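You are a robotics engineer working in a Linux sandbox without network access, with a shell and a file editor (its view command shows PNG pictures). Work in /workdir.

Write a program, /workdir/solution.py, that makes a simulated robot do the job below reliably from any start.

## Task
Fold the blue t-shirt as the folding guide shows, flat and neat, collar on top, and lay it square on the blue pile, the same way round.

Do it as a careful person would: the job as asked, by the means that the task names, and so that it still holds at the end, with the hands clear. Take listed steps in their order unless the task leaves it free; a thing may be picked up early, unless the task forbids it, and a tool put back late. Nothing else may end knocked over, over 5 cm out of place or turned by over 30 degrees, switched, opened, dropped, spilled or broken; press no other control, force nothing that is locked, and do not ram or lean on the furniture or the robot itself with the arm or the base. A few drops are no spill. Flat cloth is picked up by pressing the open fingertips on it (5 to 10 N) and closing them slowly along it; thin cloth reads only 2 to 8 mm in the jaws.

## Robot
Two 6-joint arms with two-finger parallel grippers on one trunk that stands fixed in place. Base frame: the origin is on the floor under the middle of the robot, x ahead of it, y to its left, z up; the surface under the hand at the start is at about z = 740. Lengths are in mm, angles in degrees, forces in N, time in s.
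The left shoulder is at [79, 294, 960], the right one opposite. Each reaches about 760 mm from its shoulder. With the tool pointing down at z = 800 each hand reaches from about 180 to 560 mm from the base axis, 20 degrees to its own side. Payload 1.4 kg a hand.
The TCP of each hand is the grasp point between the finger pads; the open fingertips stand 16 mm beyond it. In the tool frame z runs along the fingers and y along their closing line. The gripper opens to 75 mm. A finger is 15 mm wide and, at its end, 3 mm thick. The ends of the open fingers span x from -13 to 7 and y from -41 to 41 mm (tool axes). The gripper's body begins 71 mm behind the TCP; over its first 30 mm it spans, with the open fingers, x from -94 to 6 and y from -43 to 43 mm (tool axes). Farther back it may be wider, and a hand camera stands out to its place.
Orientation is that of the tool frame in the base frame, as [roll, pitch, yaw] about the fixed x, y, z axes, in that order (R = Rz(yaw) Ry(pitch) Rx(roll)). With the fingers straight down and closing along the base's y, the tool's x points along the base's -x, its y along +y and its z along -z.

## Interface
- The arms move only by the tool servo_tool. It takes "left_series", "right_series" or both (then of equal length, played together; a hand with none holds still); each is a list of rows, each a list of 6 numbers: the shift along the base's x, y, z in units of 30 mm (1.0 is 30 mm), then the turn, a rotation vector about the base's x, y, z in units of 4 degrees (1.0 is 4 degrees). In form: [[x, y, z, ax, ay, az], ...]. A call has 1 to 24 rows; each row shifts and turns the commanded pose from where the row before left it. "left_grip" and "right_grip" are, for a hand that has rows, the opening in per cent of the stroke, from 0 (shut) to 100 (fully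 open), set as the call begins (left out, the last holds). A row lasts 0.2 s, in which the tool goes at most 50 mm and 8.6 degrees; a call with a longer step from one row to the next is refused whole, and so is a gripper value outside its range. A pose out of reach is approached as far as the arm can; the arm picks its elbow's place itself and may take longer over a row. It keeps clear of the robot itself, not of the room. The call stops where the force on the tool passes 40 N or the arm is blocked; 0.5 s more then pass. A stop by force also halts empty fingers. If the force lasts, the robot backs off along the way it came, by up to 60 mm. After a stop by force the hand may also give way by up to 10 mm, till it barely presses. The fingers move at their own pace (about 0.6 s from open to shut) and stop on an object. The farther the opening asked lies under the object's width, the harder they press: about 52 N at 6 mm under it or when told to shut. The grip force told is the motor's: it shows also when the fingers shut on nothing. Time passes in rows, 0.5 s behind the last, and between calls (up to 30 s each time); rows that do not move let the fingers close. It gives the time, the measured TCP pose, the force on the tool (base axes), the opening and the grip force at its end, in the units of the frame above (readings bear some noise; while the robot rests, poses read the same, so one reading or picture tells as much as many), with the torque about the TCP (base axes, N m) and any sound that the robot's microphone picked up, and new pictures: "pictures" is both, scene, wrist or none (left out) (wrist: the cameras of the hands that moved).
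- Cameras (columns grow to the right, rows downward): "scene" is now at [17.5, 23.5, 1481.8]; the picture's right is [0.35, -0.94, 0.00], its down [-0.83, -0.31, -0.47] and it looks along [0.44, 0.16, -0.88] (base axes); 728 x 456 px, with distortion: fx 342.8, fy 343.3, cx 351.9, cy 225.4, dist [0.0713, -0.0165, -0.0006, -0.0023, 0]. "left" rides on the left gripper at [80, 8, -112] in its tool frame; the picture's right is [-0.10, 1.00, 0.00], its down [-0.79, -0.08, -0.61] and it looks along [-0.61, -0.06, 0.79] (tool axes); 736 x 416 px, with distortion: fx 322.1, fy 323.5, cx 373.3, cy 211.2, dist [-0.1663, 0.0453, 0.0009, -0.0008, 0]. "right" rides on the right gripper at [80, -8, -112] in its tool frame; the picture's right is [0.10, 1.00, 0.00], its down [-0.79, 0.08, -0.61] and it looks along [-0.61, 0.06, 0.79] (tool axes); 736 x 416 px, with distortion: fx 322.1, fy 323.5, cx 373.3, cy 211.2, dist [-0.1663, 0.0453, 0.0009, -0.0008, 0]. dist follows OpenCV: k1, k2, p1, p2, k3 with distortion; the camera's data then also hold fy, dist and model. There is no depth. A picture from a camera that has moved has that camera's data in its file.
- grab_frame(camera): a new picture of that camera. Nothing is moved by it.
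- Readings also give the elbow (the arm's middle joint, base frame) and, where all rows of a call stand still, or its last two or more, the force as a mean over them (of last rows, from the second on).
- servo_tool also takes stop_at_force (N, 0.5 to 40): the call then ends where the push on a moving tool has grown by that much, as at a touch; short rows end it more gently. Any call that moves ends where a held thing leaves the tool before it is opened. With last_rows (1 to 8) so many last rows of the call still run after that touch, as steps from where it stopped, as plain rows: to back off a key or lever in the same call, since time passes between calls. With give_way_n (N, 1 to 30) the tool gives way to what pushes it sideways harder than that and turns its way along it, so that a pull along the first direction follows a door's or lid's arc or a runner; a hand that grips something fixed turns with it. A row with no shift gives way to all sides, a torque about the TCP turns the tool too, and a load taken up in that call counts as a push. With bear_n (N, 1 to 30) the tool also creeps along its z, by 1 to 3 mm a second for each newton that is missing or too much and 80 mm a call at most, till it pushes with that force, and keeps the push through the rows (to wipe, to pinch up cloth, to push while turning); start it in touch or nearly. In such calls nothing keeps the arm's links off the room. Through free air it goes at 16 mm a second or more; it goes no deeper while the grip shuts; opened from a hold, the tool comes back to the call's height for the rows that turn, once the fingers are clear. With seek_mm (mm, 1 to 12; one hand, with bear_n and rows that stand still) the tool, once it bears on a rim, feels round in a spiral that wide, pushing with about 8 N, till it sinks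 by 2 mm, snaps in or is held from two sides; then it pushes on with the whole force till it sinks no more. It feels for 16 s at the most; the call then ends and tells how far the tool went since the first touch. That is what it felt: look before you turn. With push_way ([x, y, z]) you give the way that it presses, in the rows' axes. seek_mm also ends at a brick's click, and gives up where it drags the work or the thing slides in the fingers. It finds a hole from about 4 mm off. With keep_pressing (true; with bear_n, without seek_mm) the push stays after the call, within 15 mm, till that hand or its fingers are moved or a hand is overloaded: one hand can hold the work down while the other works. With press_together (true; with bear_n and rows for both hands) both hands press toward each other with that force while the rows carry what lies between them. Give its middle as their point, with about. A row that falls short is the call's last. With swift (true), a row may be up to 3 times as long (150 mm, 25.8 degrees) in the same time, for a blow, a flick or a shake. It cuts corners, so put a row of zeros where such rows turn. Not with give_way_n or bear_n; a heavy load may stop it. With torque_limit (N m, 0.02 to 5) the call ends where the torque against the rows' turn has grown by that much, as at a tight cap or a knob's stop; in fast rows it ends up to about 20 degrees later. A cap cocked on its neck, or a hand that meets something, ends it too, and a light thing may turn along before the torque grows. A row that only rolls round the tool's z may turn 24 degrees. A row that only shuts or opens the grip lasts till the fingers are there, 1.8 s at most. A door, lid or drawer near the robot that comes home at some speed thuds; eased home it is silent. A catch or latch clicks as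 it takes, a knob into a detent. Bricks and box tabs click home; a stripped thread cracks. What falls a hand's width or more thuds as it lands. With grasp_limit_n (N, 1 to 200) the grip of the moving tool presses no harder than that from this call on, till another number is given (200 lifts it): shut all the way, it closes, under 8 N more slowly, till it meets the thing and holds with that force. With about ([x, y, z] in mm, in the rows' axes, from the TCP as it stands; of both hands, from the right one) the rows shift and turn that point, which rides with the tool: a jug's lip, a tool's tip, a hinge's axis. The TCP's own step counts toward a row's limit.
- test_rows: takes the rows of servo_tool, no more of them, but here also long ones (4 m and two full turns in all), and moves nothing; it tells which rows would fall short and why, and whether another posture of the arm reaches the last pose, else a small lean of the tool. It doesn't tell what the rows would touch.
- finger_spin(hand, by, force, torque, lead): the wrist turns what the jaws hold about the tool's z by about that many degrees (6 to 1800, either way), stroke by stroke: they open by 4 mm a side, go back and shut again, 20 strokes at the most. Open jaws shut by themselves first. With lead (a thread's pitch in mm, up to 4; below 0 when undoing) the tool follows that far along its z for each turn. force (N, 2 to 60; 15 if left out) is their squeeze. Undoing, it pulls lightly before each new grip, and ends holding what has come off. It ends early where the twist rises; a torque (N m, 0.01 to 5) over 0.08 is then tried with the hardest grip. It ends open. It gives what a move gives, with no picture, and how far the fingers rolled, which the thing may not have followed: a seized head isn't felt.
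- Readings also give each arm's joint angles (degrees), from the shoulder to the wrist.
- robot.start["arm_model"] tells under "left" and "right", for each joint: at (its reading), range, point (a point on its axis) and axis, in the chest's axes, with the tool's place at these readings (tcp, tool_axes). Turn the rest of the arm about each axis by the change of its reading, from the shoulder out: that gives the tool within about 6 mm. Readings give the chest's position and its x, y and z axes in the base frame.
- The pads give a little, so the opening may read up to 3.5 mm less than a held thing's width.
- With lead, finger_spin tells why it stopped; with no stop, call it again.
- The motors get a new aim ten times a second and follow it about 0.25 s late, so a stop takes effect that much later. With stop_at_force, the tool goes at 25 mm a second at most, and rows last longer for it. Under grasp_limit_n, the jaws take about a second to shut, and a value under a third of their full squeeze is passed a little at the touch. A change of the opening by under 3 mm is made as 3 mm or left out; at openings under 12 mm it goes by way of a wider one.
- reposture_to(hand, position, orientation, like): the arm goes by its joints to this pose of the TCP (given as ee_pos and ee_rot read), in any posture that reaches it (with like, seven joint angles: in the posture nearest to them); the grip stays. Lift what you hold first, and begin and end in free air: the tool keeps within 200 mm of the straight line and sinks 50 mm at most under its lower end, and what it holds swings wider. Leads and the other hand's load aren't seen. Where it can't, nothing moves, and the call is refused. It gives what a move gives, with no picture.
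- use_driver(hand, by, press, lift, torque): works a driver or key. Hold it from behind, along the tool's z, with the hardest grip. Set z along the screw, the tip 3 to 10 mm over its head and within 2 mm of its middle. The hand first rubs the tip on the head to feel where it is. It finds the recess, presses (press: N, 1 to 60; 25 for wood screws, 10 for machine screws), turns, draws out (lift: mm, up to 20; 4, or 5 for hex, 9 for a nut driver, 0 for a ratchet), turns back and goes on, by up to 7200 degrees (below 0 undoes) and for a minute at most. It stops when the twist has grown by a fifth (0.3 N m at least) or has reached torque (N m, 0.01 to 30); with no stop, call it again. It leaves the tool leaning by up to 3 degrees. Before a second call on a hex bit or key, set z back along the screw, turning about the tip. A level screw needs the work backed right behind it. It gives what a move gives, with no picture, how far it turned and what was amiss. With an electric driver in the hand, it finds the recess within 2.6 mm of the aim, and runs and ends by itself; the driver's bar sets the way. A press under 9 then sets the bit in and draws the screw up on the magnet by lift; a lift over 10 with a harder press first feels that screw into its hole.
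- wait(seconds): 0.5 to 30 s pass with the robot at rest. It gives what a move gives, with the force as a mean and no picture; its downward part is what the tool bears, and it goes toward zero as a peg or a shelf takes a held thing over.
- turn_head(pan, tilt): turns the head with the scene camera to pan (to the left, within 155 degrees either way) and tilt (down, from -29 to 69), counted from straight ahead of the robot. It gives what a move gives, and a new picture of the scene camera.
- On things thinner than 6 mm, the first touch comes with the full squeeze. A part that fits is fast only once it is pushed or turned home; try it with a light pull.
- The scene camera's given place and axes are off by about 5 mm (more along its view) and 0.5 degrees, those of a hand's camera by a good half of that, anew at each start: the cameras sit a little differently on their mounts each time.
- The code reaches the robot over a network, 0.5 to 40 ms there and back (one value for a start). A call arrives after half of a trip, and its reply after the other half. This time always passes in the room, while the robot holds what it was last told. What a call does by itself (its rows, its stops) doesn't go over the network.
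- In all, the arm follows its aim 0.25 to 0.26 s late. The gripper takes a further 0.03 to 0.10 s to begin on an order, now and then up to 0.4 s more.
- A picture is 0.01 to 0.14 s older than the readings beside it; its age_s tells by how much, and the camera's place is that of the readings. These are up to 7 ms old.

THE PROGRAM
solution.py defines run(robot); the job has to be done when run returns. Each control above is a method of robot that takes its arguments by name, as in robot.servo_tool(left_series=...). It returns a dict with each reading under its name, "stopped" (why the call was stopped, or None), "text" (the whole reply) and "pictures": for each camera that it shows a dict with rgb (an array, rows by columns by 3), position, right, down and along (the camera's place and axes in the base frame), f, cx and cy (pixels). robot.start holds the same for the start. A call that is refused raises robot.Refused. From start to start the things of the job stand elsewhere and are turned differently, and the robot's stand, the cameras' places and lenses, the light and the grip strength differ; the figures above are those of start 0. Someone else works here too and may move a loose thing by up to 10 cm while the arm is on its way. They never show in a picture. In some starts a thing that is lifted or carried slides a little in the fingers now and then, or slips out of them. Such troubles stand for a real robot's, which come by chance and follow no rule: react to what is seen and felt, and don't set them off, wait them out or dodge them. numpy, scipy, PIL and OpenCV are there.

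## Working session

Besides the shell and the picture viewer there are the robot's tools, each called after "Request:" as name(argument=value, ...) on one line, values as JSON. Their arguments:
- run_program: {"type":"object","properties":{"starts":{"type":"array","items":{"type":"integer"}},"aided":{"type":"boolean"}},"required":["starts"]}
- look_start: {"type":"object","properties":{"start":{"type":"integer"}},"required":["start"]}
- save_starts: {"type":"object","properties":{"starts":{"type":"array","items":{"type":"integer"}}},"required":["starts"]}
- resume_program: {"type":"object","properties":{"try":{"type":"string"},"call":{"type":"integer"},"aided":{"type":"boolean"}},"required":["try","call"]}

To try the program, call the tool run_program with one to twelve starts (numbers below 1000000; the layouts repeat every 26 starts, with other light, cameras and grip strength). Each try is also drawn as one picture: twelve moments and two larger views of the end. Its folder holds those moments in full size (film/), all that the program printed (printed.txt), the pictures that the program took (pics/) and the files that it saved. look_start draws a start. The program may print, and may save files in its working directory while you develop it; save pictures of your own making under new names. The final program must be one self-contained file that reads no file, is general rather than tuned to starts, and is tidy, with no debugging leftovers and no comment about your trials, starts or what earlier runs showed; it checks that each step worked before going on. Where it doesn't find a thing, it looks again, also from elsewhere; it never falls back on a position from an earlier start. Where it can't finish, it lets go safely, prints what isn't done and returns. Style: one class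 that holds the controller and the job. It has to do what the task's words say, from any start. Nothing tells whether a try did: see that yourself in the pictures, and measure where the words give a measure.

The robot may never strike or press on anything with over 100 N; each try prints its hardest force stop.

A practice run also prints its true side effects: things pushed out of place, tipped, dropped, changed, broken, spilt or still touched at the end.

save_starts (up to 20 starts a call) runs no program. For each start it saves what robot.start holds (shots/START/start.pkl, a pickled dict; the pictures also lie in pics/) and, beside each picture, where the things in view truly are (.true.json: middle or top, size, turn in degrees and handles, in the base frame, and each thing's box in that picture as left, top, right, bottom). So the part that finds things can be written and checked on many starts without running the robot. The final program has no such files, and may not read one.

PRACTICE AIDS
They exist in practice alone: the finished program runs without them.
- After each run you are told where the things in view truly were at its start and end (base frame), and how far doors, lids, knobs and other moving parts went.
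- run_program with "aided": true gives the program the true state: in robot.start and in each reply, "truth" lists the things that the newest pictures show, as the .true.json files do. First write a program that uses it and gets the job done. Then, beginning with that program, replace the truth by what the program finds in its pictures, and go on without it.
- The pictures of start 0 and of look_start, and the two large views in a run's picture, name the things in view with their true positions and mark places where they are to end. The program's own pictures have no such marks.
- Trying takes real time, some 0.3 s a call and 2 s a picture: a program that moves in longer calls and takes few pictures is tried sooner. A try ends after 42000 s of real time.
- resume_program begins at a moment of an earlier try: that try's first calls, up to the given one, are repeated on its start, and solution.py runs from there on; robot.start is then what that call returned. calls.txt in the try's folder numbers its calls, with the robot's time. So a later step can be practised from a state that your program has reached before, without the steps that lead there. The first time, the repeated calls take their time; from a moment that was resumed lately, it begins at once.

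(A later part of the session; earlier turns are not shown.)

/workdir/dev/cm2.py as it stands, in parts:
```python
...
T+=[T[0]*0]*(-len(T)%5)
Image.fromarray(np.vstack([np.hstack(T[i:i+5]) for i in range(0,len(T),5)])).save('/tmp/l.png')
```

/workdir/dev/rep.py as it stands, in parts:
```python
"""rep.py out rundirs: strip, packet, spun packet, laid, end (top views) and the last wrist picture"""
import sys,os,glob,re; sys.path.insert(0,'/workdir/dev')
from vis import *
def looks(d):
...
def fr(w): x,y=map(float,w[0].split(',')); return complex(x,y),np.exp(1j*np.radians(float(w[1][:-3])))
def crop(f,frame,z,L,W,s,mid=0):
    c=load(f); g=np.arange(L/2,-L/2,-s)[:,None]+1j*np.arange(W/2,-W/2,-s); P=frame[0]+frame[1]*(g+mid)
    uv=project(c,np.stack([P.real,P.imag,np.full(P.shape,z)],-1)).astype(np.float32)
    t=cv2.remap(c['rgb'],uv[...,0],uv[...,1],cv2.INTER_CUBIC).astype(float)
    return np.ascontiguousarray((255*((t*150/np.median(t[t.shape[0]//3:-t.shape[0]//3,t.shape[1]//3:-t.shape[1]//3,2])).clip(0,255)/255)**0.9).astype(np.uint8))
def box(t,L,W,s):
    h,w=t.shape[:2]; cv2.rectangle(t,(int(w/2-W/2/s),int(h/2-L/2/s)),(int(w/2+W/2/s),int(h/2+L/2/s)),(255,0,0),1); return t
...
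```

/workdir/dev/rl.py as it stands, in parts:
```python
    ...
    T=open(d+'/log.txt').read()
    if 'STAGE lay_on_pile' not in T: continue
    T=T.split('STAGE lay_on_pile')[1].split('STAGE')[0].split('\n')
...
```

Request:
run_program(starts=[858,859,861,862,866,780,791,758,794,828,781,805], aided=true)

```text
start 858: the program ran to its end; ended at 214 s after 146 calls; force stops 0; side effects: none; picture: runs/074_start858/film.png
truly, at the start (base frame, mm): blue t-shirt middle [562.0, 113.0, 742.0], its own corners (two of the hem, then the upper outer ends) [[316.0, -32.0, 742.0], [347.0, 300.0, 742.0], [700.0, 354.0, 743.0], [653.0, -149.0, 743.0]], the middle of its top edge [764.0, 95.0, 742.0], 100% lying open; folded blue t-shirt middle [414.0, -334.0, 792.0], turned -110.0 degrees; folded blue t-shirt middle [413.0, -345.0, 771.0], turned -109.0 degrees; folded blue t-shirt middle [420.0, -339.0, 750.0], turned -112.0 degrees
truly, at the end (base frame, mm): blue t-shirt middle [405.0, -336.0, 815.0], its own corners (two of the hem, then the upper outer ends) [[506.0, -326.0, 806.0], [461.0, -410.0, 811.0], [452.0, -318.0, 820.0], [431.0, -409.0, 815.0]], the middle of its top edge [521.0, -371.0, 804.0], 29% lying open; folded blue t-shirt middle [415.0, -342.0, 792.0], turned -110.0 degrees; folded blue t-shirt middle [416.0, -352.0, 771.0], turned -109.0 degrees; folded blue t-shirt middle [422.0, -351.0, 750.0], turned -109.0 degrees

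start 859: the program ran to its end; ended at 178 s after 136 calls; force stops 0; side effects: none; picture: runs/074_start859/film.png
truly, at the start (base frame, mm): blue t-shirt middle [520.0, 117.0, 742.0], its own corners (two of the hem, then the upper outer ends) [[339.0, -103.0, 742.0], [253.0, 218.0, 742.0], [565.0, 391.0, 743.0], [696.0, -97.0, 743.0]], the middle of its top edge [715.0, 170.0, 742.0], 100% lying open; folded blue t-shirt middle [438.0, -241.0, 792.0], turned -85.0 degrees; folded blue t-shirt middle [444.0, -244.0, 771.0], turned -84.0 degrees; folded blue t-shirt middle [450.0, -240.0, 750.0], turned -87.0 degrees
truly, at the end (base frame, mm): blue t-shirt middle [425.0, -242.0, 817.0], its own corners (two of the hem, then the upper outer ends) [[508.0, -212.0, 807.0], [497.0, -270.0, 808.0], [472.0, -213.0, 826.0], [441.0, -246.0, 812.0]], the middle of its top edge [549.0, -238.0, 804.0], 29% lying open; folded blue t-shirt middle [438.0, -241.0, 792.0], turned -85.0 degrees; folded blue t-shirt middle [444.0, -244.0, 771.0], turned -84.0 degrees; folded blue t-shirt middle [450.0, -240.0, 750.0], turned -87.0 degrees

start 861: the program ran to its end; ended at 187 s after 126 calls; force stops 0; side effects: none; picture: runs/074_start861/film.png
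truly, at the start (base frame, mm): blue t-shirt middle [442.0, 167.0, 742.0], its own corners (two of the hem, then the upper outer ends) [[234.0, -28.0, 742.0], [191.0, 302.0, 742.0], [523.0, 432.0, 743.0], [589.0, -68.0, 743.0]], the middle of its top edge [643.0, 194.0, 742.0], 100% lying open; folded blue t-shirt middle [318.0, -203.0, 792.0], turned -85.0 degrees; folded blue t-shirt middle [324.0, -205.0, 771.0], turned -84.0 degrees; folded blue t-shirt middle [329.0, -201.0, 750.0], turned -86.0 degrees
truly, at the end (base frame, mm): blue t-shirt middle [297.0, -206.0, 816.0], its own corners (two of the hem, then the upper outer ends) [[378.0, -173.0, 807.0], [390.0, -245.0, 807.0], [333.0, -140.0, 829.0], [314.0, -237.0, 809.0]], the middle of its top edge [417.0, -187.0, 804.0], 28% lying open; folded blue t-shirt middle [318.0, -203.0, 792.0], turned -85.0 degrees; folded blue t-shirt middle [324.0, -205.0, 771.0], turned -84.0 degrees; folded blue t-shirt middle [329.0, -201.0, 750.0], turned -86.0 degrees

start 862: the program ran to its end; ended at 209 s after 145 calls; force stops 0; side effects: none; picture: runs/074_start862/film.png
truly, at the start (base frame, mm): blue t-shirt middle [510.0, 69.0, 742.0], its own corners (two of the hem, then the upper outer ends) [[289.0, -112.0, 742.0], [268.0, 220.0, 742.0], [608.0, 328.0, 743.0], [639.0, -176.0, 743.0]], the middle of its top edge [712.0, 81.0, 742.0], 100% lying open; folded blue t-shirt middle [449.0, -331.0, 792.0], turned -65.0 degrees; folded blue t-shirt middle [455.0, -340.0, 771.0], turned -64.0 degrees; folded blue t-shirt middle [458.0, -331.0, 750.0], turned -67.0 degrees
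truly, at the end (base frame, mm): blue t-shirt middle [442.0, -328.0, 816.0], its own corners (two of the hem, then the upper outer ends) [[496.0, -244.0, 805.0], [534.0, -328.0, 810.0], [466.0, -302.0, 820.0], [510.0, -359.0, 821.0]], the middle of its top edge [551.0, -276.0, 799.0], 30% lying open; folded blue t-shirt middle [446.0, -330.0, 792.0], turned -65.0 degrees; folded blue t-shirt middle [452.0, -337.0, 771.0], turned -64.0 degrees; folded blue t-shirt middle [455.0, -333.0, 750.0], turned -64.0 degrees

start 866: the program ran to its end; ended at 244 s after 163 calls; force stops 0; side effects: none; picture: runs/074_start866/film.png
truly, at the start (base frame, mm): blue t-shirt middle [425.0, 12.0, 742.0], its own corners (two of the hem, then the upper outer ends) [[172.0, -121.0, 742.0], [219.0, 209.0, 742.0], [573.0, 245.0, 743.0], [503.0, -254.0, 743.0]], the middle of its top edge [625.0, -17.0, 742.0], 100% lying open; folded blue t-shirt middle [400.0, -483.0, 792.0], turned -119.0 degrees; folded blue t-shirt middle [398.0, -487.0, 771.0], turned -118.0 degrees; folded blue t-shirt middle [405.0, -483.0, 750.0], turned -120.0 degrees
truly, at the end (base frame, mm): blue t-shirt middle [378.0, -476.0, 816.0], its own corners (two of the hem, then the upper outer ends) [[466.0, -499.0, 808.0], [441.0, -548.0, 810.0], [441.0, -443.0, 826.0], [367.0, -530.0, 811.0]], the middle of its top edge [482.0, -526.0, 804.0], 27% lying open; folded blue t-shirt middle [401.0, -488.0, 792.0], turned -124.0 degrees; folded blue t-shirt middle [399.0, -491.0, 771.0], turned -123.0 degrees; folded blue t-shirt middle [405.0, -493.0, 750.0], turned -122.0 degrees

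start 780: the program ran to its end; ended at 225 s after 154 calls; force stops 0; side effects: none; picture: runs/074_start780/film.png
truly, at the start (base frame, mm): blue t-shirt middle [562.0, 113.0, 742.0], its own corners (two of the hem, then the upper outer ends) [[316.0, -31.0, 742.0], [347.0, 300.0, 742.0], [699.0, 354.0, 743.0], [653.0, -148.0, 743.0]], the middle of its top edge [764.0, 95.0, 742.0], 100% lying open; folded blue t-shirt middle [414.0, -334.0, 792.0], turned -110.0 degrees; folded blue t-shirt middle [413.0, -345.0, 771.0], turned -109.0 degrees; folded blue t-shirt middle [420.0, -339.0, 750.0], turned -112.0 degrees
truly, at the end (base frame, mm): blue t-shirt middle [396.0, -317.0, 816.0], its own corners (two of the hem, then the upper outer ends) [[499.0, -310.0, 807.0], [426.0, -383.0, 809.0], [457.0, -313.0, 814.0], [415.0, -382.0, 817.0]], the middle of its top edge [515.0, -364.0, 804.0], 30% lying open; folded blue t-shirt middle [410.0, -324.0, 792.0], turned -114.0 degrees; folded blue t-shirt middle [410.0, -331.0, 771.0], turned -113.0 degrees; folded blue t-shirt middle [416.0, -332.0, 750.0], turned -112.0 degrees

start 791: the program ran to its end; ended at 197 s after 134 calls; force stops 0; side effects: none; picture: runs/074_start791/film.png
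truly, at the start (base frame, mm): blue t-shirt middle [480.0, 39.0, 742.0], its own corners (two of the hem, then the upper outer ends) [[244.0, -123.0, 742.0], [252.0, 210.0, 742.0], [600.0, 289.0, 743.0], [589.0, -216.0, 743.0]], the middle of its top edge [682.0, 34.0, 742.0], 100% lying open; folded blue t-shirt middle [410.0, -320.0, 792.0], turned -84.0 degrees; folded blue t-shirt middle [416.0, -321.0, 771.0], turned -83.0 degrees; folded blue t-shirt middle [421.0, -316.0, 750.0], turned -85.0 degrees
truly, at the end (base frame, mm): blue t-shirt middle [374.0, -321.0, 818.0], its own corners (two of the hem, then the upper outer ends) [[435.0, -289.0, 806.0], [376.0, -386.0, 804.0], [437.0, -280.0, 820.0], [414.0, -362.0, 803.0]], the middle of its top edge [515.0, -320.0, 804.0], 31% lying open; folded blue t-shirt middle [405.0, -327.0, 792.0], turned -87.0 degrees; folded blue t-shirt middle [412.0, -329.0, 771.0], turned -86.0 degrees; folded blue t-shirt middle [418.0, -326.0, 750.0], turned -85.0 degrees

start 758: the program ran to its end; ended at 225 s after 162 calls; force stops 0; side effects: none; picture: runs/074_start758/film.png
truly, at the start (base frame, mm): blue t-shirt middle [510.0, 69.0, 742.0], its own corners (two of the hem, then the upper outer ends) [[289.0, -112.0, 742.0], [268.0, 220.0, 742.0], [608.0, 328.0, 743.0], [639.0, -176.0, 743.0]], the middle of its top edge [712.0, 81.0, 742.0], 100% lying open; folded blue t-shirt middle [449.0, -331.0, 792.0], turned -65.0 degrees; folded blue t-shirt middle [455.0, -340.0, 771.0], turned -64.0 degrees; folded blue t-shirt middle [458.0, -331.0, 750.0], turned -67.0 degrees
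truly, at the end (base frame, mm): blue t-shirt middle [446.0, -343.0, 816.0], its own corners (two of the hem, then the upper outer ends) [[520.0, -246.0, 810.0], [538.0, -340.0, 808.0], [446.0, -283.0, 820.0], [508.0, -369.0, 815.0]], the middle of its top edge [550.0, -297.0, 804.0], 27% lying open; folded blue t-shirt middle [450.0, -334.0, 792.0], turned -66.0 degrees; folded blue t-shirt middle [455.0, -342.0, 771.0], turned -64.0 degrees; folded blue t-shirt middle [459.0, -338.0, 750.0], turned -65.0 degrees

start 794: the program ran to its end; ended at 232 s after 153 calls; force stops 0; side effects: none; picture: runs/074_start794/film.png
truly, at the start (base frame, mm): blue t-shirt middle [412.0, 140.0, 742.0], its own corners (two of the hem, then the upper outer ends) [[175.0, -19.0, 742.0], [186.0, 314.0, 742.0], [535.0, 388.0, 743.0], [519.0, -116.0, 743.0]], the middle of its top edge [615.0, 133.0, 742.0], 100% lying open; folded blue t-shirt middle [417.0, -363.0, 792.0], turned -76.0 degrees; folded blue t-shirt middle [424.0, -363.0, 771.0], turned -75.0 degrees; folded blue t-shirt middle [428.0, -356.0, 750.0], turned -78.0 degrees
truly, at the end (base frame, mm): blue t-shirt middle [386.0, -372.0, 818.0], its own corners (two of the hem, then the upper outer ends) [[444.0, -331.0, 807.0], [415.0, -394.0, 818.0], [479.0, -331.0, 805.0], [446.0, -385.0, 803.0]], the middle of its top edge [511.0, -338.0, 804.0], 29% lying open; folded blue t-shirt middle [413.0, -367.0, 792.0], turned -80.0 degrees; folded blue t-shirt middle [420.0, -367.0, 771.0], turned -79.0 degrees; folded blue t-shirt middle [424.0, -363.0, 750.0], turned -78.0 degrees

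start 828: the program ran to its end; ended at 307 s after 194 calls; force stops 0; side effects: none; picture: runs/074_start828/film.png
truly, at the start (base frame, mm): blue t-shirt middle [492.0, -5.0, 742.0], its own corners (two of the hem, then the upper outer ends) [[291.0, -208.0, 742.0], [235.0, 120.0, 742.0], [562.0, 263.0, 743.0], [647.0, -234.0, 743.0]], the middle of its top edge [691.0, 30.0, 742.0], 100% lying open; folded blue t-shirt middle [466.0, -432.0, 792.0], turned -125.0 degrees; folded blue t-shirt middle [462.0, -436.0, 771.0], turned -124.0 degrees; folded blue t-shirt middle [470.0, -435.0, 750.0], turned -127.0 degrees
truly, at the end (base frame, mm): blue t-shirt middle [425.0, -401.0, 820.0], its own corners (two of the hem, then the upper outer ends) [[524.0, -427.0, 808.0], [457.0, -457.0, 827.0], [492.0, -388.0, 824.0], [419.0, -461.0, 824.0]], the middle of its top edge [516.0, -466.0, 804.0], 25% lying open; folded blue t-shirt middle [437.0, -413.0, 792.0], turned -132.0 degrees; folded blue t-shirt middle [436.0, -416.0, 771.0], turned -130.0 degrees; folded blue t-shirt middle [442.0, -419.0, 750.0], turned -128.0 degrees

start 781: the program ran to its end; ended at 213 s after 152 calls; force stops 0; side effects: none; picture: runs/074_start781/film.png
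truly, at the start (base frame, mm): blue t-shirt middle [520.0, 118.0, 742.0], its own corners (two of the hem, then the upper outer ends) [[339.0, -103.0, 742.0], [253.0, 218.0, 742.0], [565.0, 391.0, 743.0], [696.0, -96.0, 743.0]], the middle of its top edge [715.0, 170.0, 742.0], 100% lying open; folded blue t-shirt middle [438.0, -241.0, 792.0], turned -85.0 degrees; folded blue t-shirt middle [444.0, -244.0, 771.0], turned -84.0 degrees; folded blue t-shirt middle [450.0, -240.0, 750.0], turned -87.0 degrees
truly, at the end (base frame, mm): blue t-shirt middle [426.0, -247.0, 815.0], its own corners (two of the hem, then the upper outer ends) [[499.0, -203.0, 806.0], [511.0, -254.0, 806.0], [470.0, -189.0, 824.0], [477.0, -297.0, 820.0]], the middle of its top edge [547.0, -228.0, 804.0], 29% lying open; folded blue t-shirt middle [444.0, -243.0, 792.0], turned -83.0 degrees; folded blue t-shirt middle [450.0, -243.0, 771.0], turned -82.0 degrees; folded blue t-shirt middle [456.0, -241.0, 750.0], turned -83.0 degrees

start 805: the program ran to its end; ended at 209 s after 150 calls; force stops 0; side effects: none; picture: runs/074_start805/film.png
truly, at the start (base frame, mm): blue t-shirt middle [440.0, 33.0, 742.0], its own corners (two of the hem, then the upper outer ends) [[222.0, -151.0, 742.0], [196.0, 181.0, 742.0], [535.0, 294.0, 743.0], [574.0, -210.0, 743.0]], the middle of its top edge [642.0, 49.0, 742.0], 100% lying open; folded blue t-shirt middle [317.0, -274.0, 792.0], turned -85.0 degrees; folded blue t-shirt middle [324.0, -278.0, 771.0], turned -84.0 degrees; folded blue t-shirt middle [328.0, -273.0, 750.0], turned -87.0 degrees
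truly, at the end (base frame, mm): blue t-shirt middle [306.0, -267.0, 815.0], its own corners (two of the hem, then the upper outer ends) [[389.0, -219.0, 807.0], [380.0, -289.0, 807.0], [336.0, -227.0, 817.0], [361.0, -303.0, 821.0]], the middle of its top edge [428.0, -258.0, 804.0], 30% lying open; folded blue t-shirt middle [320.0, -267.0, 792.0], turned -83.0 degrees; folded blue t-shirt middle [327.0, -269.0, 771.0], turned -82.0 degrees; folded blue t-shirt middle [333.0, -270.0, 750.0], turned -84.0 degrees
```

```bash
cd /workdir/dev && python3 rl.py -a ../runs/074_start*; python3 score.py ../runs/074_start*; cat > fe.py <<'E'
"""fe.py dirs: top views of the ends against the true top slab"""
import sys,ast; sys.path.insert(0,'/workdir/dev')
from rep import *
T=[]
for d in sys.argv[1:]:
    A=looks(d); L=[l for l in A if l['stage']=='lay_on_pile']
    if len(L)<3: continue
    t=box(crop(L[-1]['f'],fr(L[-2]['pile']),812,290,250,0.95),225,185,0.95); cv2.putText(t,d[-3:],(2,14),0,0.5,(255,0,0),2); T.append(t)
T+=[T[0]*0]*(-len(T)%4)
Image.fromarray(np.vstack([np.hstack(T[i:i+4]) for i in range(0,len(T),4)])).save('/tmp/l.png')
E
python3 fe.py ../runs/074_start*
```

```text
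758 x399  [ 15 -21 -5]   |  -82, -90  112,-111  128,  67  -51,  80  120, -30 |  -62, 59 ( 5,-17)  -66,-74 ( 2,  7)
758 x399  [ 12 -16 -6]   |  -87, -90  103,-109  113,  77  -68,  82  116, -21 |  -82, 58 ( 8,-17)  -71,-74 ( 2,  6)
758 x399  [ 7 -7 0]      |  -92, -90  100,-100   98,  88  -82,  83  108, -10 |  -98, 59 ( 7,-17)  -76,-74 ( 0,  6)
758 x399  [ 4 -4 1]      |  -92, -90  100, -95   92,  93  -88,  83  104,  -5 | -104, 59 ( 8,-17)  -77,-74 ( 0,  6)
758 x399  [ 5 -5 1]      |  -98, -88   99, -97   93,  92  -94,  77  106,  -7 |
780 x425  [6 4 0]        |  -80, -91  121, -87  124, 102  -69,  94  123,  13 |  -73, 84 ( 5, -8)  -77,-71 (-3,  2)
780 x425  [ 8 -1 1]      |  -89, -90  112, -93  121,  96  -73,  93  122,   7 |  -79, 83 ( 7, -9)  -87,-71 (-2,  3)
780 x425  [10 -2 1]      |  -98, -92  105, -94  115,  96  -82,  92  119,   5 |  -88, 81 ( 8,-10)  -95,-72 (-1,  2)
780 x425  [ 9 -3 0]      | -103, -92   99, -93  110,  97  -89,  92  114,   6 |  -96, 81 ( 8, -9) -101,-72 (-2,  2)
780 x425  [ 8 -2 -1]     | -106, -92   97, -93  107,  97  -92,  91  111,   6 | -100, 81 ( 8,-10) -103,-73 (-1,  1)
780 x425  [ 7 -1 -1]     | -116, -85   97, -93  107,  98 -105,  88  111,   6 |
781 x432  [ 8 -6 0]      |  -84, -90  120, -94  115,  85  -81,  86  122,  -4 |  -76, 64 ( 0,-10)  -75,-83 (-1,  4)
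781 x432  [10 -6 1]      |  -90, -90  115, -95  108,  86  -91,  86  119,  -3 |  -88, 64 ( 2,-10)  -81,-84 ( 0,  3)
781 x432  [10 -4 2]      |  -96, -90  110, -91   98,  90 -102,  86  113,   0 |  -99, 62 ( 4,-11)  -88,-83 ( 1,  4)
781 x432  [ 3 -1 3]      | -102, -90  104, -87   89,  93 -110,  86  105,   3 | -107, 63 ( 3,-10)  -94,-84 ( 0,  4)
781 x432  [ 3 -1 3]      | -108, -89  105, -87   88,  93 -121,  75  104,   3 |
791 x387  [ 8 13 6]      |  -93, -73  118, -80  114, 100  -86,  94  126,  20 |  -90, 72 ( 2, -2)  -86,-86 ( 1,  2)
791 x387  [ 8 10 4]      | -104, -71  107, -87  106, 102  -90,  94  122,  13 |  -95, 71 ( 2, -2) -101,-86 ( 3,  3)
791 x387  [ 5 6 -1]      | -101, -84   96, -93  105,  97  -95,  93  114,   6 | -100, 71 ( 3, -2) -112,-87 ( 4,  2)
791 x387  [ 2 2 -3]      | -107, -84   90, -97  103,  93  -90,  99  110,   2 | -101, 71 ( 3, -2) -118,-87 ( 5,  2)
791 x387  [ 2 2 -3]      | -123, -79   90, -97  103,  93 -112,  94  110,   2 |
794 x373  [14 7 9]       |  -80, -73  103, -98   91, 113  -94,  71  119,  20 |  -86, 68 ( 0,  0)  -86,-72 (-1,  0)
794 x373  [7 5 7]        |  -92, -72   93,-101   84, 112 -103,  69  109,  17 |  -96, 68 ( 1,  0)  -99,-71 ( 2,  1)
794 x373  [-2 2 5]       | -102, -73   82,-105   79, 109 -108,  69  101,  12 | -101, 67 ( 1,  0) -109,-72 ( 2,  0)
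794 x373  [-1 3 5]       | -111, -71   83,-105   80, 109 -119,  71  101,  12 |
805 x311  [ 7 -5 -1]     |  -73, -92  114, -99  121,  90  -67, 100  122,  -9 |  -64, 81 ( 2, -9)  -64,-83 (-1,  4)
805 x311  [ 9 -4 -2]     |  -79, -92  110, -97  115,  93  -76, 100  120,  -7 |  -76, 79 ( 3,-11)  -71,-84 ( 0,  4)
805 x311  [ 9 -3 -2]     |  -89, -93  103, -96  105,  94  -87, 100  113,  -5 |  -87, 79 ( 3,-10)  -80,-84 ( 0,  4)
805 x311  [ 5 -1 -2]     |  -93, -93   98, -94   98,  97  -94, 100  106,  -3 |  -95, 79 ( 2,-10)  -85,-84 ( 0,  4)
805 x311  [ 5 -1 -2]     | -105, -83   92, -99   98,  97 -104,  96  108,  -2 |
828 x429  [-3 12 9]      |  -76, -86  108, -65   74, 108  -93,  69   97,  21 |  -69, 52 ( 0, -1)  -63,-56 ( 4,  1)
828 x429  [-10  7  8]    |  -85, -86  101, -71   76, 103  -93,  70   92,  15 |  -71, 51 ( 0, -1)  -73,-56 ( 6,  1)
828 x429  [-12  4  6]    |  -90, -86   97, -75   75,  99  -93,  70   89,  10 |  -71, 51 ( 0, -1)  -78,-56 ( 7,  1)
828 x429  [-10  6  6]    |  -86, -83  100, -73   75, 102 -107,  68   92,  14 |
858 x422  [4 5 3]        |  -75, -92  121, -82  111, 106  -67,  93  121,  16 |  -69, 64 ( 6, -9)  -73,-84 (-2,  3)
858 x422  [5 0 2]        |  -84, -92  113, -89  113, 101  -73,  92  119,   9 |  -75, 64 ( 7, -9)  -83,-84 ( 0,  4)
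858 x422  [ 8 -1 2]      |  -92, -91  105, -90  108, 100  -81,  92  116,   8 |  -84, 64 ( 7, -9)  -90,-83 ( 0,  4)
858 x422  [7 0 0]        |  -98, -93   99, -90  103, 101  -88,  92  111,  10 |  -90, 64 ( 7, -9)  -96,-85 ( 1,  3)
858 x422  [ 5 0 -1]      | -100, -92   97, -90  101, 101  -90,  92  108,   9 |  -93, 64 ( 7, -9)  -99,-84 ( 0,  4)
858 x422  [5 0 0]        | -105, -86   98, -90  101, 101 -101,  89  108,  10 |
859 x438  [ 2 -7 -1]     |  -86, -90  120, -96  129,  81  -66,  86  121, -16 |  -72, 76 ( 5, -9)  -78,-66 (-2,  5)
859 x438  [ 4 -5 -2]     |  -90, -90  116, -95  124,  84  -75,  85  120, -15 |  -83, 75 ( 6,-10)  -83,-66 (-1,  6)
859 x438  [ 7 -2 -2]     |  -96, -90  111, -91  114,  90  -86,  86  118, -10 |  -94, 76 ( 5, -9)  -89,-66 (-1,  6)
859 x438  [ 7 -1 -2]     | -102, -89  107, -88  107,  92  -92,  87  113,  -7 | -102, 76 ( 5, -9)  -95,-64 (-2,  7)
859 x438  [ 6 -2 -2]     | -105, -89  104, -89  105,  93  -94,  87  110,  -8 | -104, 76 ( 6, -9)  -98,-64 (-1,  7)
859 x438  [ 6 -1 -1]     | -113, -86  106, -88  105,  94 -105,  84  110,  -6 |
861 x318  [9 1 3]        |  -80, -86  111, -84   96,  96  -84,  86  113,   7 |  -71, 78 ( 2, -4)  -73,-75 (-4,  5)
861 x318  [3 3 4]        |  -88, -86  105, -81   89,  98  -93,  86  106,   8 |  -81, 78 ( 2, -4)  -81,-76 ( 0,  4)
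861 x318  [-3 1 2]       |  -95, -86   97, -84   84,  95  -98,  85   98,   6 |  -86, 77 ( 3, -4)  -88,-76 ( 0,  4)
861 x318  [-2 1 2]       | -107, -86   99, -83   86,  96 -111,  83  100,   7 |
862 x397  [ 4 -17 -5]    |  -82, -91  114,-118  132,  66  -54,  93  122, -22 |  -67, 64 ( 5,-11)  -70,-81 (-1,  7)
862 x397  [ 4 -14 -5]    |  -83, -90  113,-115  129,  71  -65,  91  122, -18 |  -78, 63 ( 9,-12)  -71,-80 ( 0,  8)
862 x397  [ 4 -11  0]    |  -85, -90  113,-107  119,  81  -77,  92  119,  -8 |  -92, 63 ( 9,-12)  -73,-80 ( 0,  8)
862 x397  [ 7 -3 0]      |  -85, -90  113, -97  110,  92  -87,  91  119,   1 | -102, 63 ( 8,-12)  -73,-80 ( 0,  8)
862 x397  [ 8 -1 1]      |  -89, -89  111, -94  106,  96  -92,  92  117,   4 | -108, 63 ( 8,-11)  -76,-80 ( 0,  9)
862 x397  [ 8 -1 2]      |  -98, -83  111, -94  106,  95 -101,  91  117,   4 |
866 x397  [-0 4 7]       |  -81, -95  106, -63   84,  96  -95,  78   98,  16 |  -74, 71 ( 0, -2)  -69,-85 ( 1,  2)
866 x397  [-5 4 7]       |  -88, -94  100, -65   80,  95 -100,  79   93,  14 |  -80, 72 ( 0, -1)  -77,-85 ( 3,  2)
866 x397  [-8 -9 5]      |  -95, -94   93, -69   77,  92 -103,  79   88,  11 |  -83, 72 ( 0, -1)  -83,-85 ( 2,  2)
866 x397  [-9 5 5]       |  -93, -94   94, -65   74,  94 -107,  79   86,  14 |  -88, 72 ( 0, -1)  -82,-86 ( 1,  2)
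866 x397  [-10  5  5]    |  -95, -94   92, -66   73,  94 -107,  78   85,  14 |  -86, 71 ( 0, -2)  -85,-85 ( 1,  2)
866 x397  [-8 -8 6]      | -107, -96   94, -66   74,  94 -129,  67   87,  13 |
-106, -85   98, -89   93,  97 -109,  82  105,   4  sd     9,   5    7,  10   11,   4    9,   9    8,   7
074_start758 161 211x178 y  -4 rot   1 far   0 near -16 L  -2 R   2 neck  -4 worst 16 top 839
074_start780 153 231x185 y   0 rot   0 far   6 near   1 L   3 R   4 neck   7 worst  7 top 839
074_start781 151 unseen
074_start791 133 237x182 y   3 rot  -3 far   4 near  10 L   1 R   3 neck   4 worst 12 top 847
074_start794 152 226x179 y   1 rot   0 far  -3 near   5 L  15 R  10 neck   9 worst 15 top 849
074_start805 149 222x186 y   3 rot  -1 far   2 near  -8 L   2 R   0 neck  -4 worst  8 top 838
074_start828 193 201x166 y   2 rot   6 far -11 near  -5 L   6 R -10 neck   0 worst 23 top 845
074_start858 145 222x184 y   3 rot   0 far   4 near  -7 L   5 R  -3 neck   4 worst  7 top 834
074_start859 135 unseen
074_start861 125 218x175 y   2 rot   2 far  -5 near  -3 L   2 R  -7 neck   0 worst  9 top 837
074_start862 144 227x182 y   2 rot   0 far  12 near -13 L   1 R   0 neck   4 worst 13 top 836
074_start866 162 218x163 y   0 rot   7 far -17 near  15 L   0 R   2 neck   0 worst 21 top 835
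```

View /tmp/l.png

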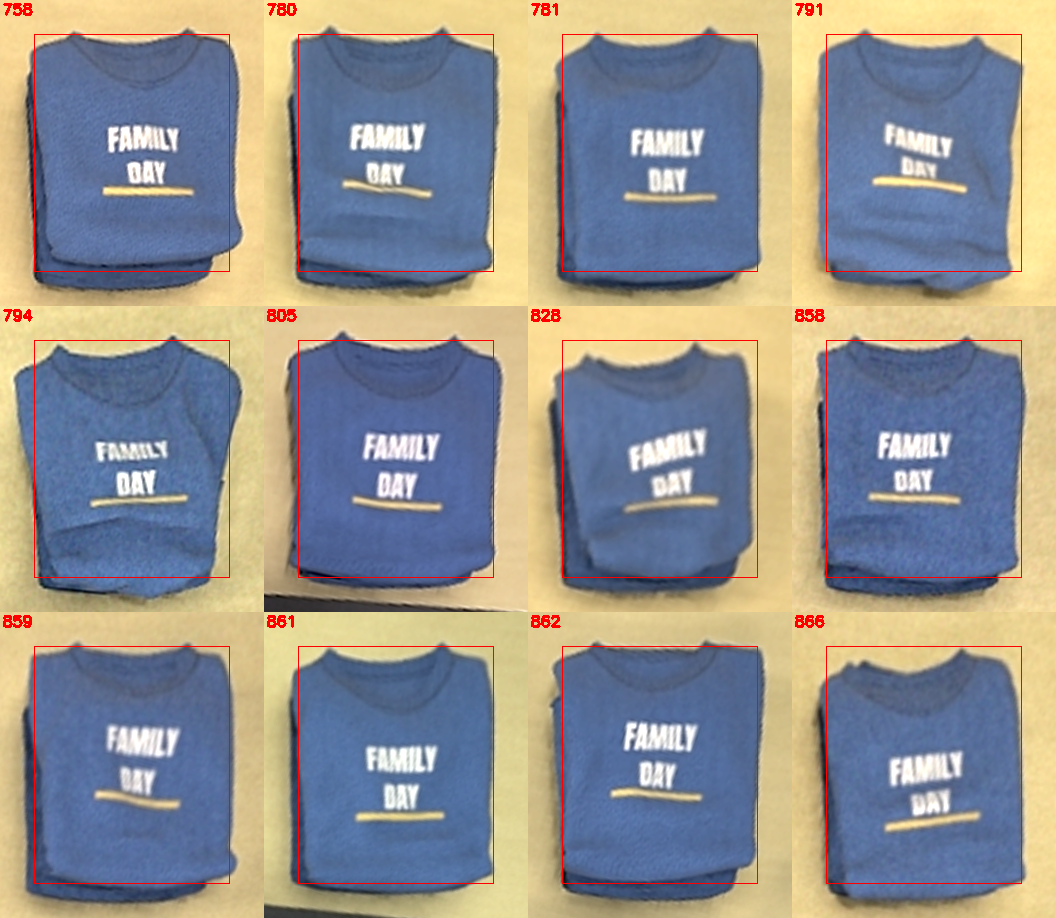

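```bash
cd /workdir/dev && python3 rep.py /tmp/a.png ../runs/074_start{791,794,828,866} && for d in 791 794 828 866 805 859; do echo $d; sed -n '/STAGE lay_on_pile/,/MISS/p' ../runs/074_start$d/log.txt | grep -E "locate|press|carry|take_end|packet" | cut -c1-130 | sed 's/cop.*w /w /; s/ t [0-9.]* / /; s/lay_on_pile.//'; done
```

```text
791
packet 309,130 175deg (235+177j)
locate left (-7-8j) 0.97 offset [ 9.   7.  -2.2]
locate right (11+27j) 0.92 offset [0.  0.  2.7]
locate left (1+2j) 0.96 offset [ 2.  -1.  -0.1]
locate right (-0-5j) 0.97 offset [11.  27.   7.6]
109 pinch.press l [405.6 199.2 759.7] off [1.6 0.1 6.7] F [0.3, 2.2, 13.8] w 6.5  
109 pinch.press r [396.2  56.6 756.8] off [3.5 3.2 3. ] F [4.6, 0.8, 10.6] w 6.5  
110 take_end l [400.2 204.  784.3] off [-0.9  0.7 -3.6] F [2.3, -1.8, -1.5] w 5.4  
110 take_end r [388.1  52.1 782.7] off [-1.1  0.1 -5.1] F [3.0, 3.3, -1.4] w 5.4  
111 carry l [ 367.9  212.8 1079.4] off [-0.   0.2 -5.9] F [-0.8, -1.1, -1.2] w 5.4  
111 carry r [ 357.5   49.6 1082.1] off [ 0.3  3.  -2.8] F [-1.9, 0.0, -2.8] w 5.4  
113 carry l [ 296.3 -109.8  837.2] off [ 2.2 -2.3  0.5] F [0.7, -1.3, 2.8] w 5.4  
113 carry r [ 300.1 -268.3  834.6] off [ 1.6  2.6 -2.1] F [1.7, -0.7, 2.1] w 5.4  
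794
packet 336,126 167deg (234+172j)
locate left (-7-5j) 0.98 offset [ 6.  -6.  -7.7]
locate right (7+16j) 0.97 offset [0.  0.  3.2]
locate left (4+9j) 0.98 offset [ -1.  -11.    0.2]
locate right (-0-7j) 0.99 offset [ 7.  16.   8.1]
128 pinch.press l [441.7 171.  758.4] off [ 2.1 -3.4  7.1] F [5.1, 0.5, 14.2] w 6.7  
128 pinch.press r [414.   53.2 756.8] off [4.5 2.5 2.1] F [3.8, 0.3, 7.1] w 4.8  
129 take_end l [430.7 176.7 782.2] off [-2.9  0.5 -5.7] F [2.4, -0.9, -1.0] w 5.9  
129 take_end r [401.2  48.5 784.5] off [-2.9 -0.6 -3.4] F [2.1, 2.3, -0.4] w 4.8  
130 carry l [ 400.2  189.8 1073.7] off [-1.8 -0.2 -6.5] F [1.8, -0.7, 0.6] w 5.9  
130 carry r [ 371.    51.4 1077.5] off [-0.9  3.1 -2. ] F [-2.2, 0.6, -1.7] w 4.8  
132 carry l [ 289.9 -120.5  835. ] off [ 0.9 -0.9 -1.7] F [1.4, 0.8, 2.0] w 5.5  
132 carry r [ 282.8 -261.2  836. ] off [-1.   0.4 -0.7] F [2.0, 0.5, 1.2] w 4.8  
828
packet 329,127 173deg (220+175j)
locate left (-8-6j) 0.98 offset [-13.    7.   -0.4]
locate right (-15+3j) 0.97 offset [0.  0.  2.3]
locate left (-0+2j) 0.98 offset [-21.    1.    1.9]
locate right (1-1j) 0.97 offset [-15.    3.    4.4]
132 pinch.press l [421.2 186.7 757.1] off [ 0.5 -3.   5.1] F [2.8, 2.8, 13.4] w 6.4  
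132 pinch.press r [409.   69.5 756.7] off [5.1 3.4 3.4] F [4.9, 0.5, 7.6] w 0.0  
packet 317,128 171deg (216+174j)
locate left (1+7j) 0.98 offset [-21.    3.    1.9]
locate right (6+6j) 0.97 offset [-14.    2.    4.4]
locate left (-1-0j) 0.98 offset [-20.   10.    1.6]
locate right (-0-0j) 0.97 offset [-8.   8.   4.9]
144 pinch.press l [408.5 183.  757.8] off [ 1.6 -3.4  1.9] F [-0.5, 0.3, 12.8] w 6.7  
144 pinch.press r [392.6  65.4 756.4] off [6.6 4.6 4.7] F [-0.9, -3.0, 5.0] w 1.9  
packet 305,132 176deg (214+173j)
locate left (-0+1j) 0.96 offset [-21.   10.    1.6]
locate right (-9-12j) 0.95 offset [-8.   8.   4.9]
locate left (-0-0j) 0.96 offset [-21.   11.    1.4]
locate right (-0-1j) 0.95 offset [-17.   -4.    4.2]
157 pinch.press l [388.1 180.  758.2] off [ 2.4 -4.7  3.4] F [3.3, 2.1, 13.2] w 6.1  
157 pinch.press r [382.1  93.7 758.6] off [3.2 8.6 6.1] F [2.8, 0.3, 9.9] w 3.5  
158 take_end l [381.  183.9 784.8] off [-1.4 -1.  -3.1] F [3.7, -0.8, -0.9] w 5.4  
158 take_end r [375.1  86.7 781.2] off [-1.   0.9 -6.6] F [2.6, 2.8, -1.1] w 3.5  
159 carry l [ 351.7  191.6 1056.1] off [ 0.1 -1.6 -2.3] F [-2.3, -0.6, -2.5] w 5.4  
159 carry r [ 347.4   86.7 1055. ] off [ 1.6  4.9 -3.6] F [-3.3, -2.4, -2.1] w 3.5  
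161 carry l [ 352.6 -152.8  837. ] off [-0.  -1.3  0.2] F [1.1, 0.1, 0.6] w 5.4  
161 carry r [ 373.9 -259.9  832.7] off [ 4.4  1.1 -4. ] F [0.6, 0.6, 1.4] w 3.5  
866
packet 330,123 174deg (226+174j)
locate left (-16-12j) 0.97 offset [-2.  8. -8.]
locate right (-9+5j) 0.98 offset [0.  0.  6.1]
locate left (3+6j) 0.99 offset [-18.   -4.   -0.8]
locate right (-1+2j) 0.99 offset [-9.   5.   3.7]
136 pinch.press l [424.6 186.2 758.1] off [ 2.7 -0.9  6. ] F [0.1, 3.3, 13.3] w 5.8  
136 pinch.press r [409.3  50.  759.1] off [3.8 8.2 5.3] F [4.7, -0.2, 13.3] w 6.2  
137 take_end l [415.7 192.2 784.4] off [-1.7  1.4 -3.5] F [1.2, -0.7, -0.4] w 5.6  
137 take_end r [400.2  42.9 781.6] off [-0.8  2.  -6.3] F [1.7, 3.1, -0.8] w 6.2  
138 carry l [ 383.7  199.8 1068.4] off [-2.1 -1.  -5. ] F [1.2, -0.9, -1.2] w 5.6  
138 carry r [ 369.4   41.1 1068.7] off [-0.3  3.7 -4.6] F [-3.7, -2.6, -3.9] w 6.2  
140 carry l [ 320.1 -106.7  838.1] off [-0.2 -2.4  1.3] F [1.7, -1.8, -0.1] w 5.6  
140 carry r [ 330.1 -264.1  831.7] off [ 1.   2.4 -5.1] F [2.2, 1.0, -0.1] w 6.2  
805
packet 327,126 165deg (225+184j)
locate left (8+17j) 0.96 offset [-19. -22.   9.]
locate right (-16+1j) 0.97 offset [0.  0.  2.5]
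locate left (-5-3j) 0.98 offset [-11.  -5.   2.]
locate right (-1-0j) 0.97 offset [-16.    1.    2.1]
127 pinch.press l [436.8 187.4 755.6] off [-0.2 -0.9  0.8] F [-2.2, 0.2, 5.6] w 6.2  
127 pinch.press r [392.8  35.6 759.9] off [2.6 5.6 6.9] F [2.6, -0.4, 10.6] w 5.5  
128 take_end l [427.5 190.4 788.4] off [-3.  -0.1  0.6] F [1.7, 0.0, -1.0] w 5.1  
128 take_end r [385.   29.1 782.1] off [-2.2  0.3 -5.7] F [1.1, 1.5, -0.7] w 5.1  
129 carry l [ 396.8  202.2 1073.8] off [-2.5 -2.9  0.3] F [-0.9, -0.2, -1.9] w 4.9  
129 carry r [ 356.5   33.2 1070.8] off [-0.2  2.4 -3.3] F [-1.9, -1.5, -2.2] w 5.1  
131 carry l [ 242.2 -111.7  844.4] off [ 2.3 -9.1  7. ] F [0.3, -1.0, 3.0] w 4.9  
131 carry r [ 250.5 -276.5  834.1] off [-1.2  4.9 -3.3] F [3.2, 1.9, 1.9] w 5.1  
859
packet 323,124 172deg (231+177j)
locate left (-0+6j) 0.98 offset [ -2. -13.   4.]
locate right (-1+10j) 0.98 offset [ -1.  -12.   -4.6]
locate left (-0-1j) 0.98 offset [-2.  -7.   2.2]
locate right (-0-5j) 0.98 offset [-2.  -2.   0.3]
117 pinch.press l [419.8 185.  757.7] off [ 1.4 -2.4  4.7] F [-0.8, 1.2, 11.6] w 5.0  
117 pinch.press r [401.9  50.3 759.8] off [2.7 8.  4.7] F [-1.3, -4.0, 12.2] w 6.1  
118 take_end l [415.8 189.6 784.1] off [-0.3  0.1 -3.7] F [2.8, -1.2, -1.1] w 4.8  
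118 take_end r [392.2  46.4 781.8] off [-2.9  2.8 -6.1] F [3.0, 2.0, -1.6] w 6.1  
119 carry l [ 382.3  200.6 1075.1] off [-1.2 -0.2 -3. ] F [0.5, -1.7, -1.3] w 4.6  
119 carry r [ 362.2   45.1 1072.2] off [-1.5  4.1 -6.2] F [3.7, 4.2, 1.7] w 6.1  
121 carry l [ 359.  -171.4  839.6] off [ 5.7 -9.9  2.9] F [1.8, -4.8, 1.9] w 4.3  
121 carry r [ 365.6 -314.3  832.3] off [-2.7  5.4 -4.5] F [2.1, 2.4, -0.7] w 5.9  
```

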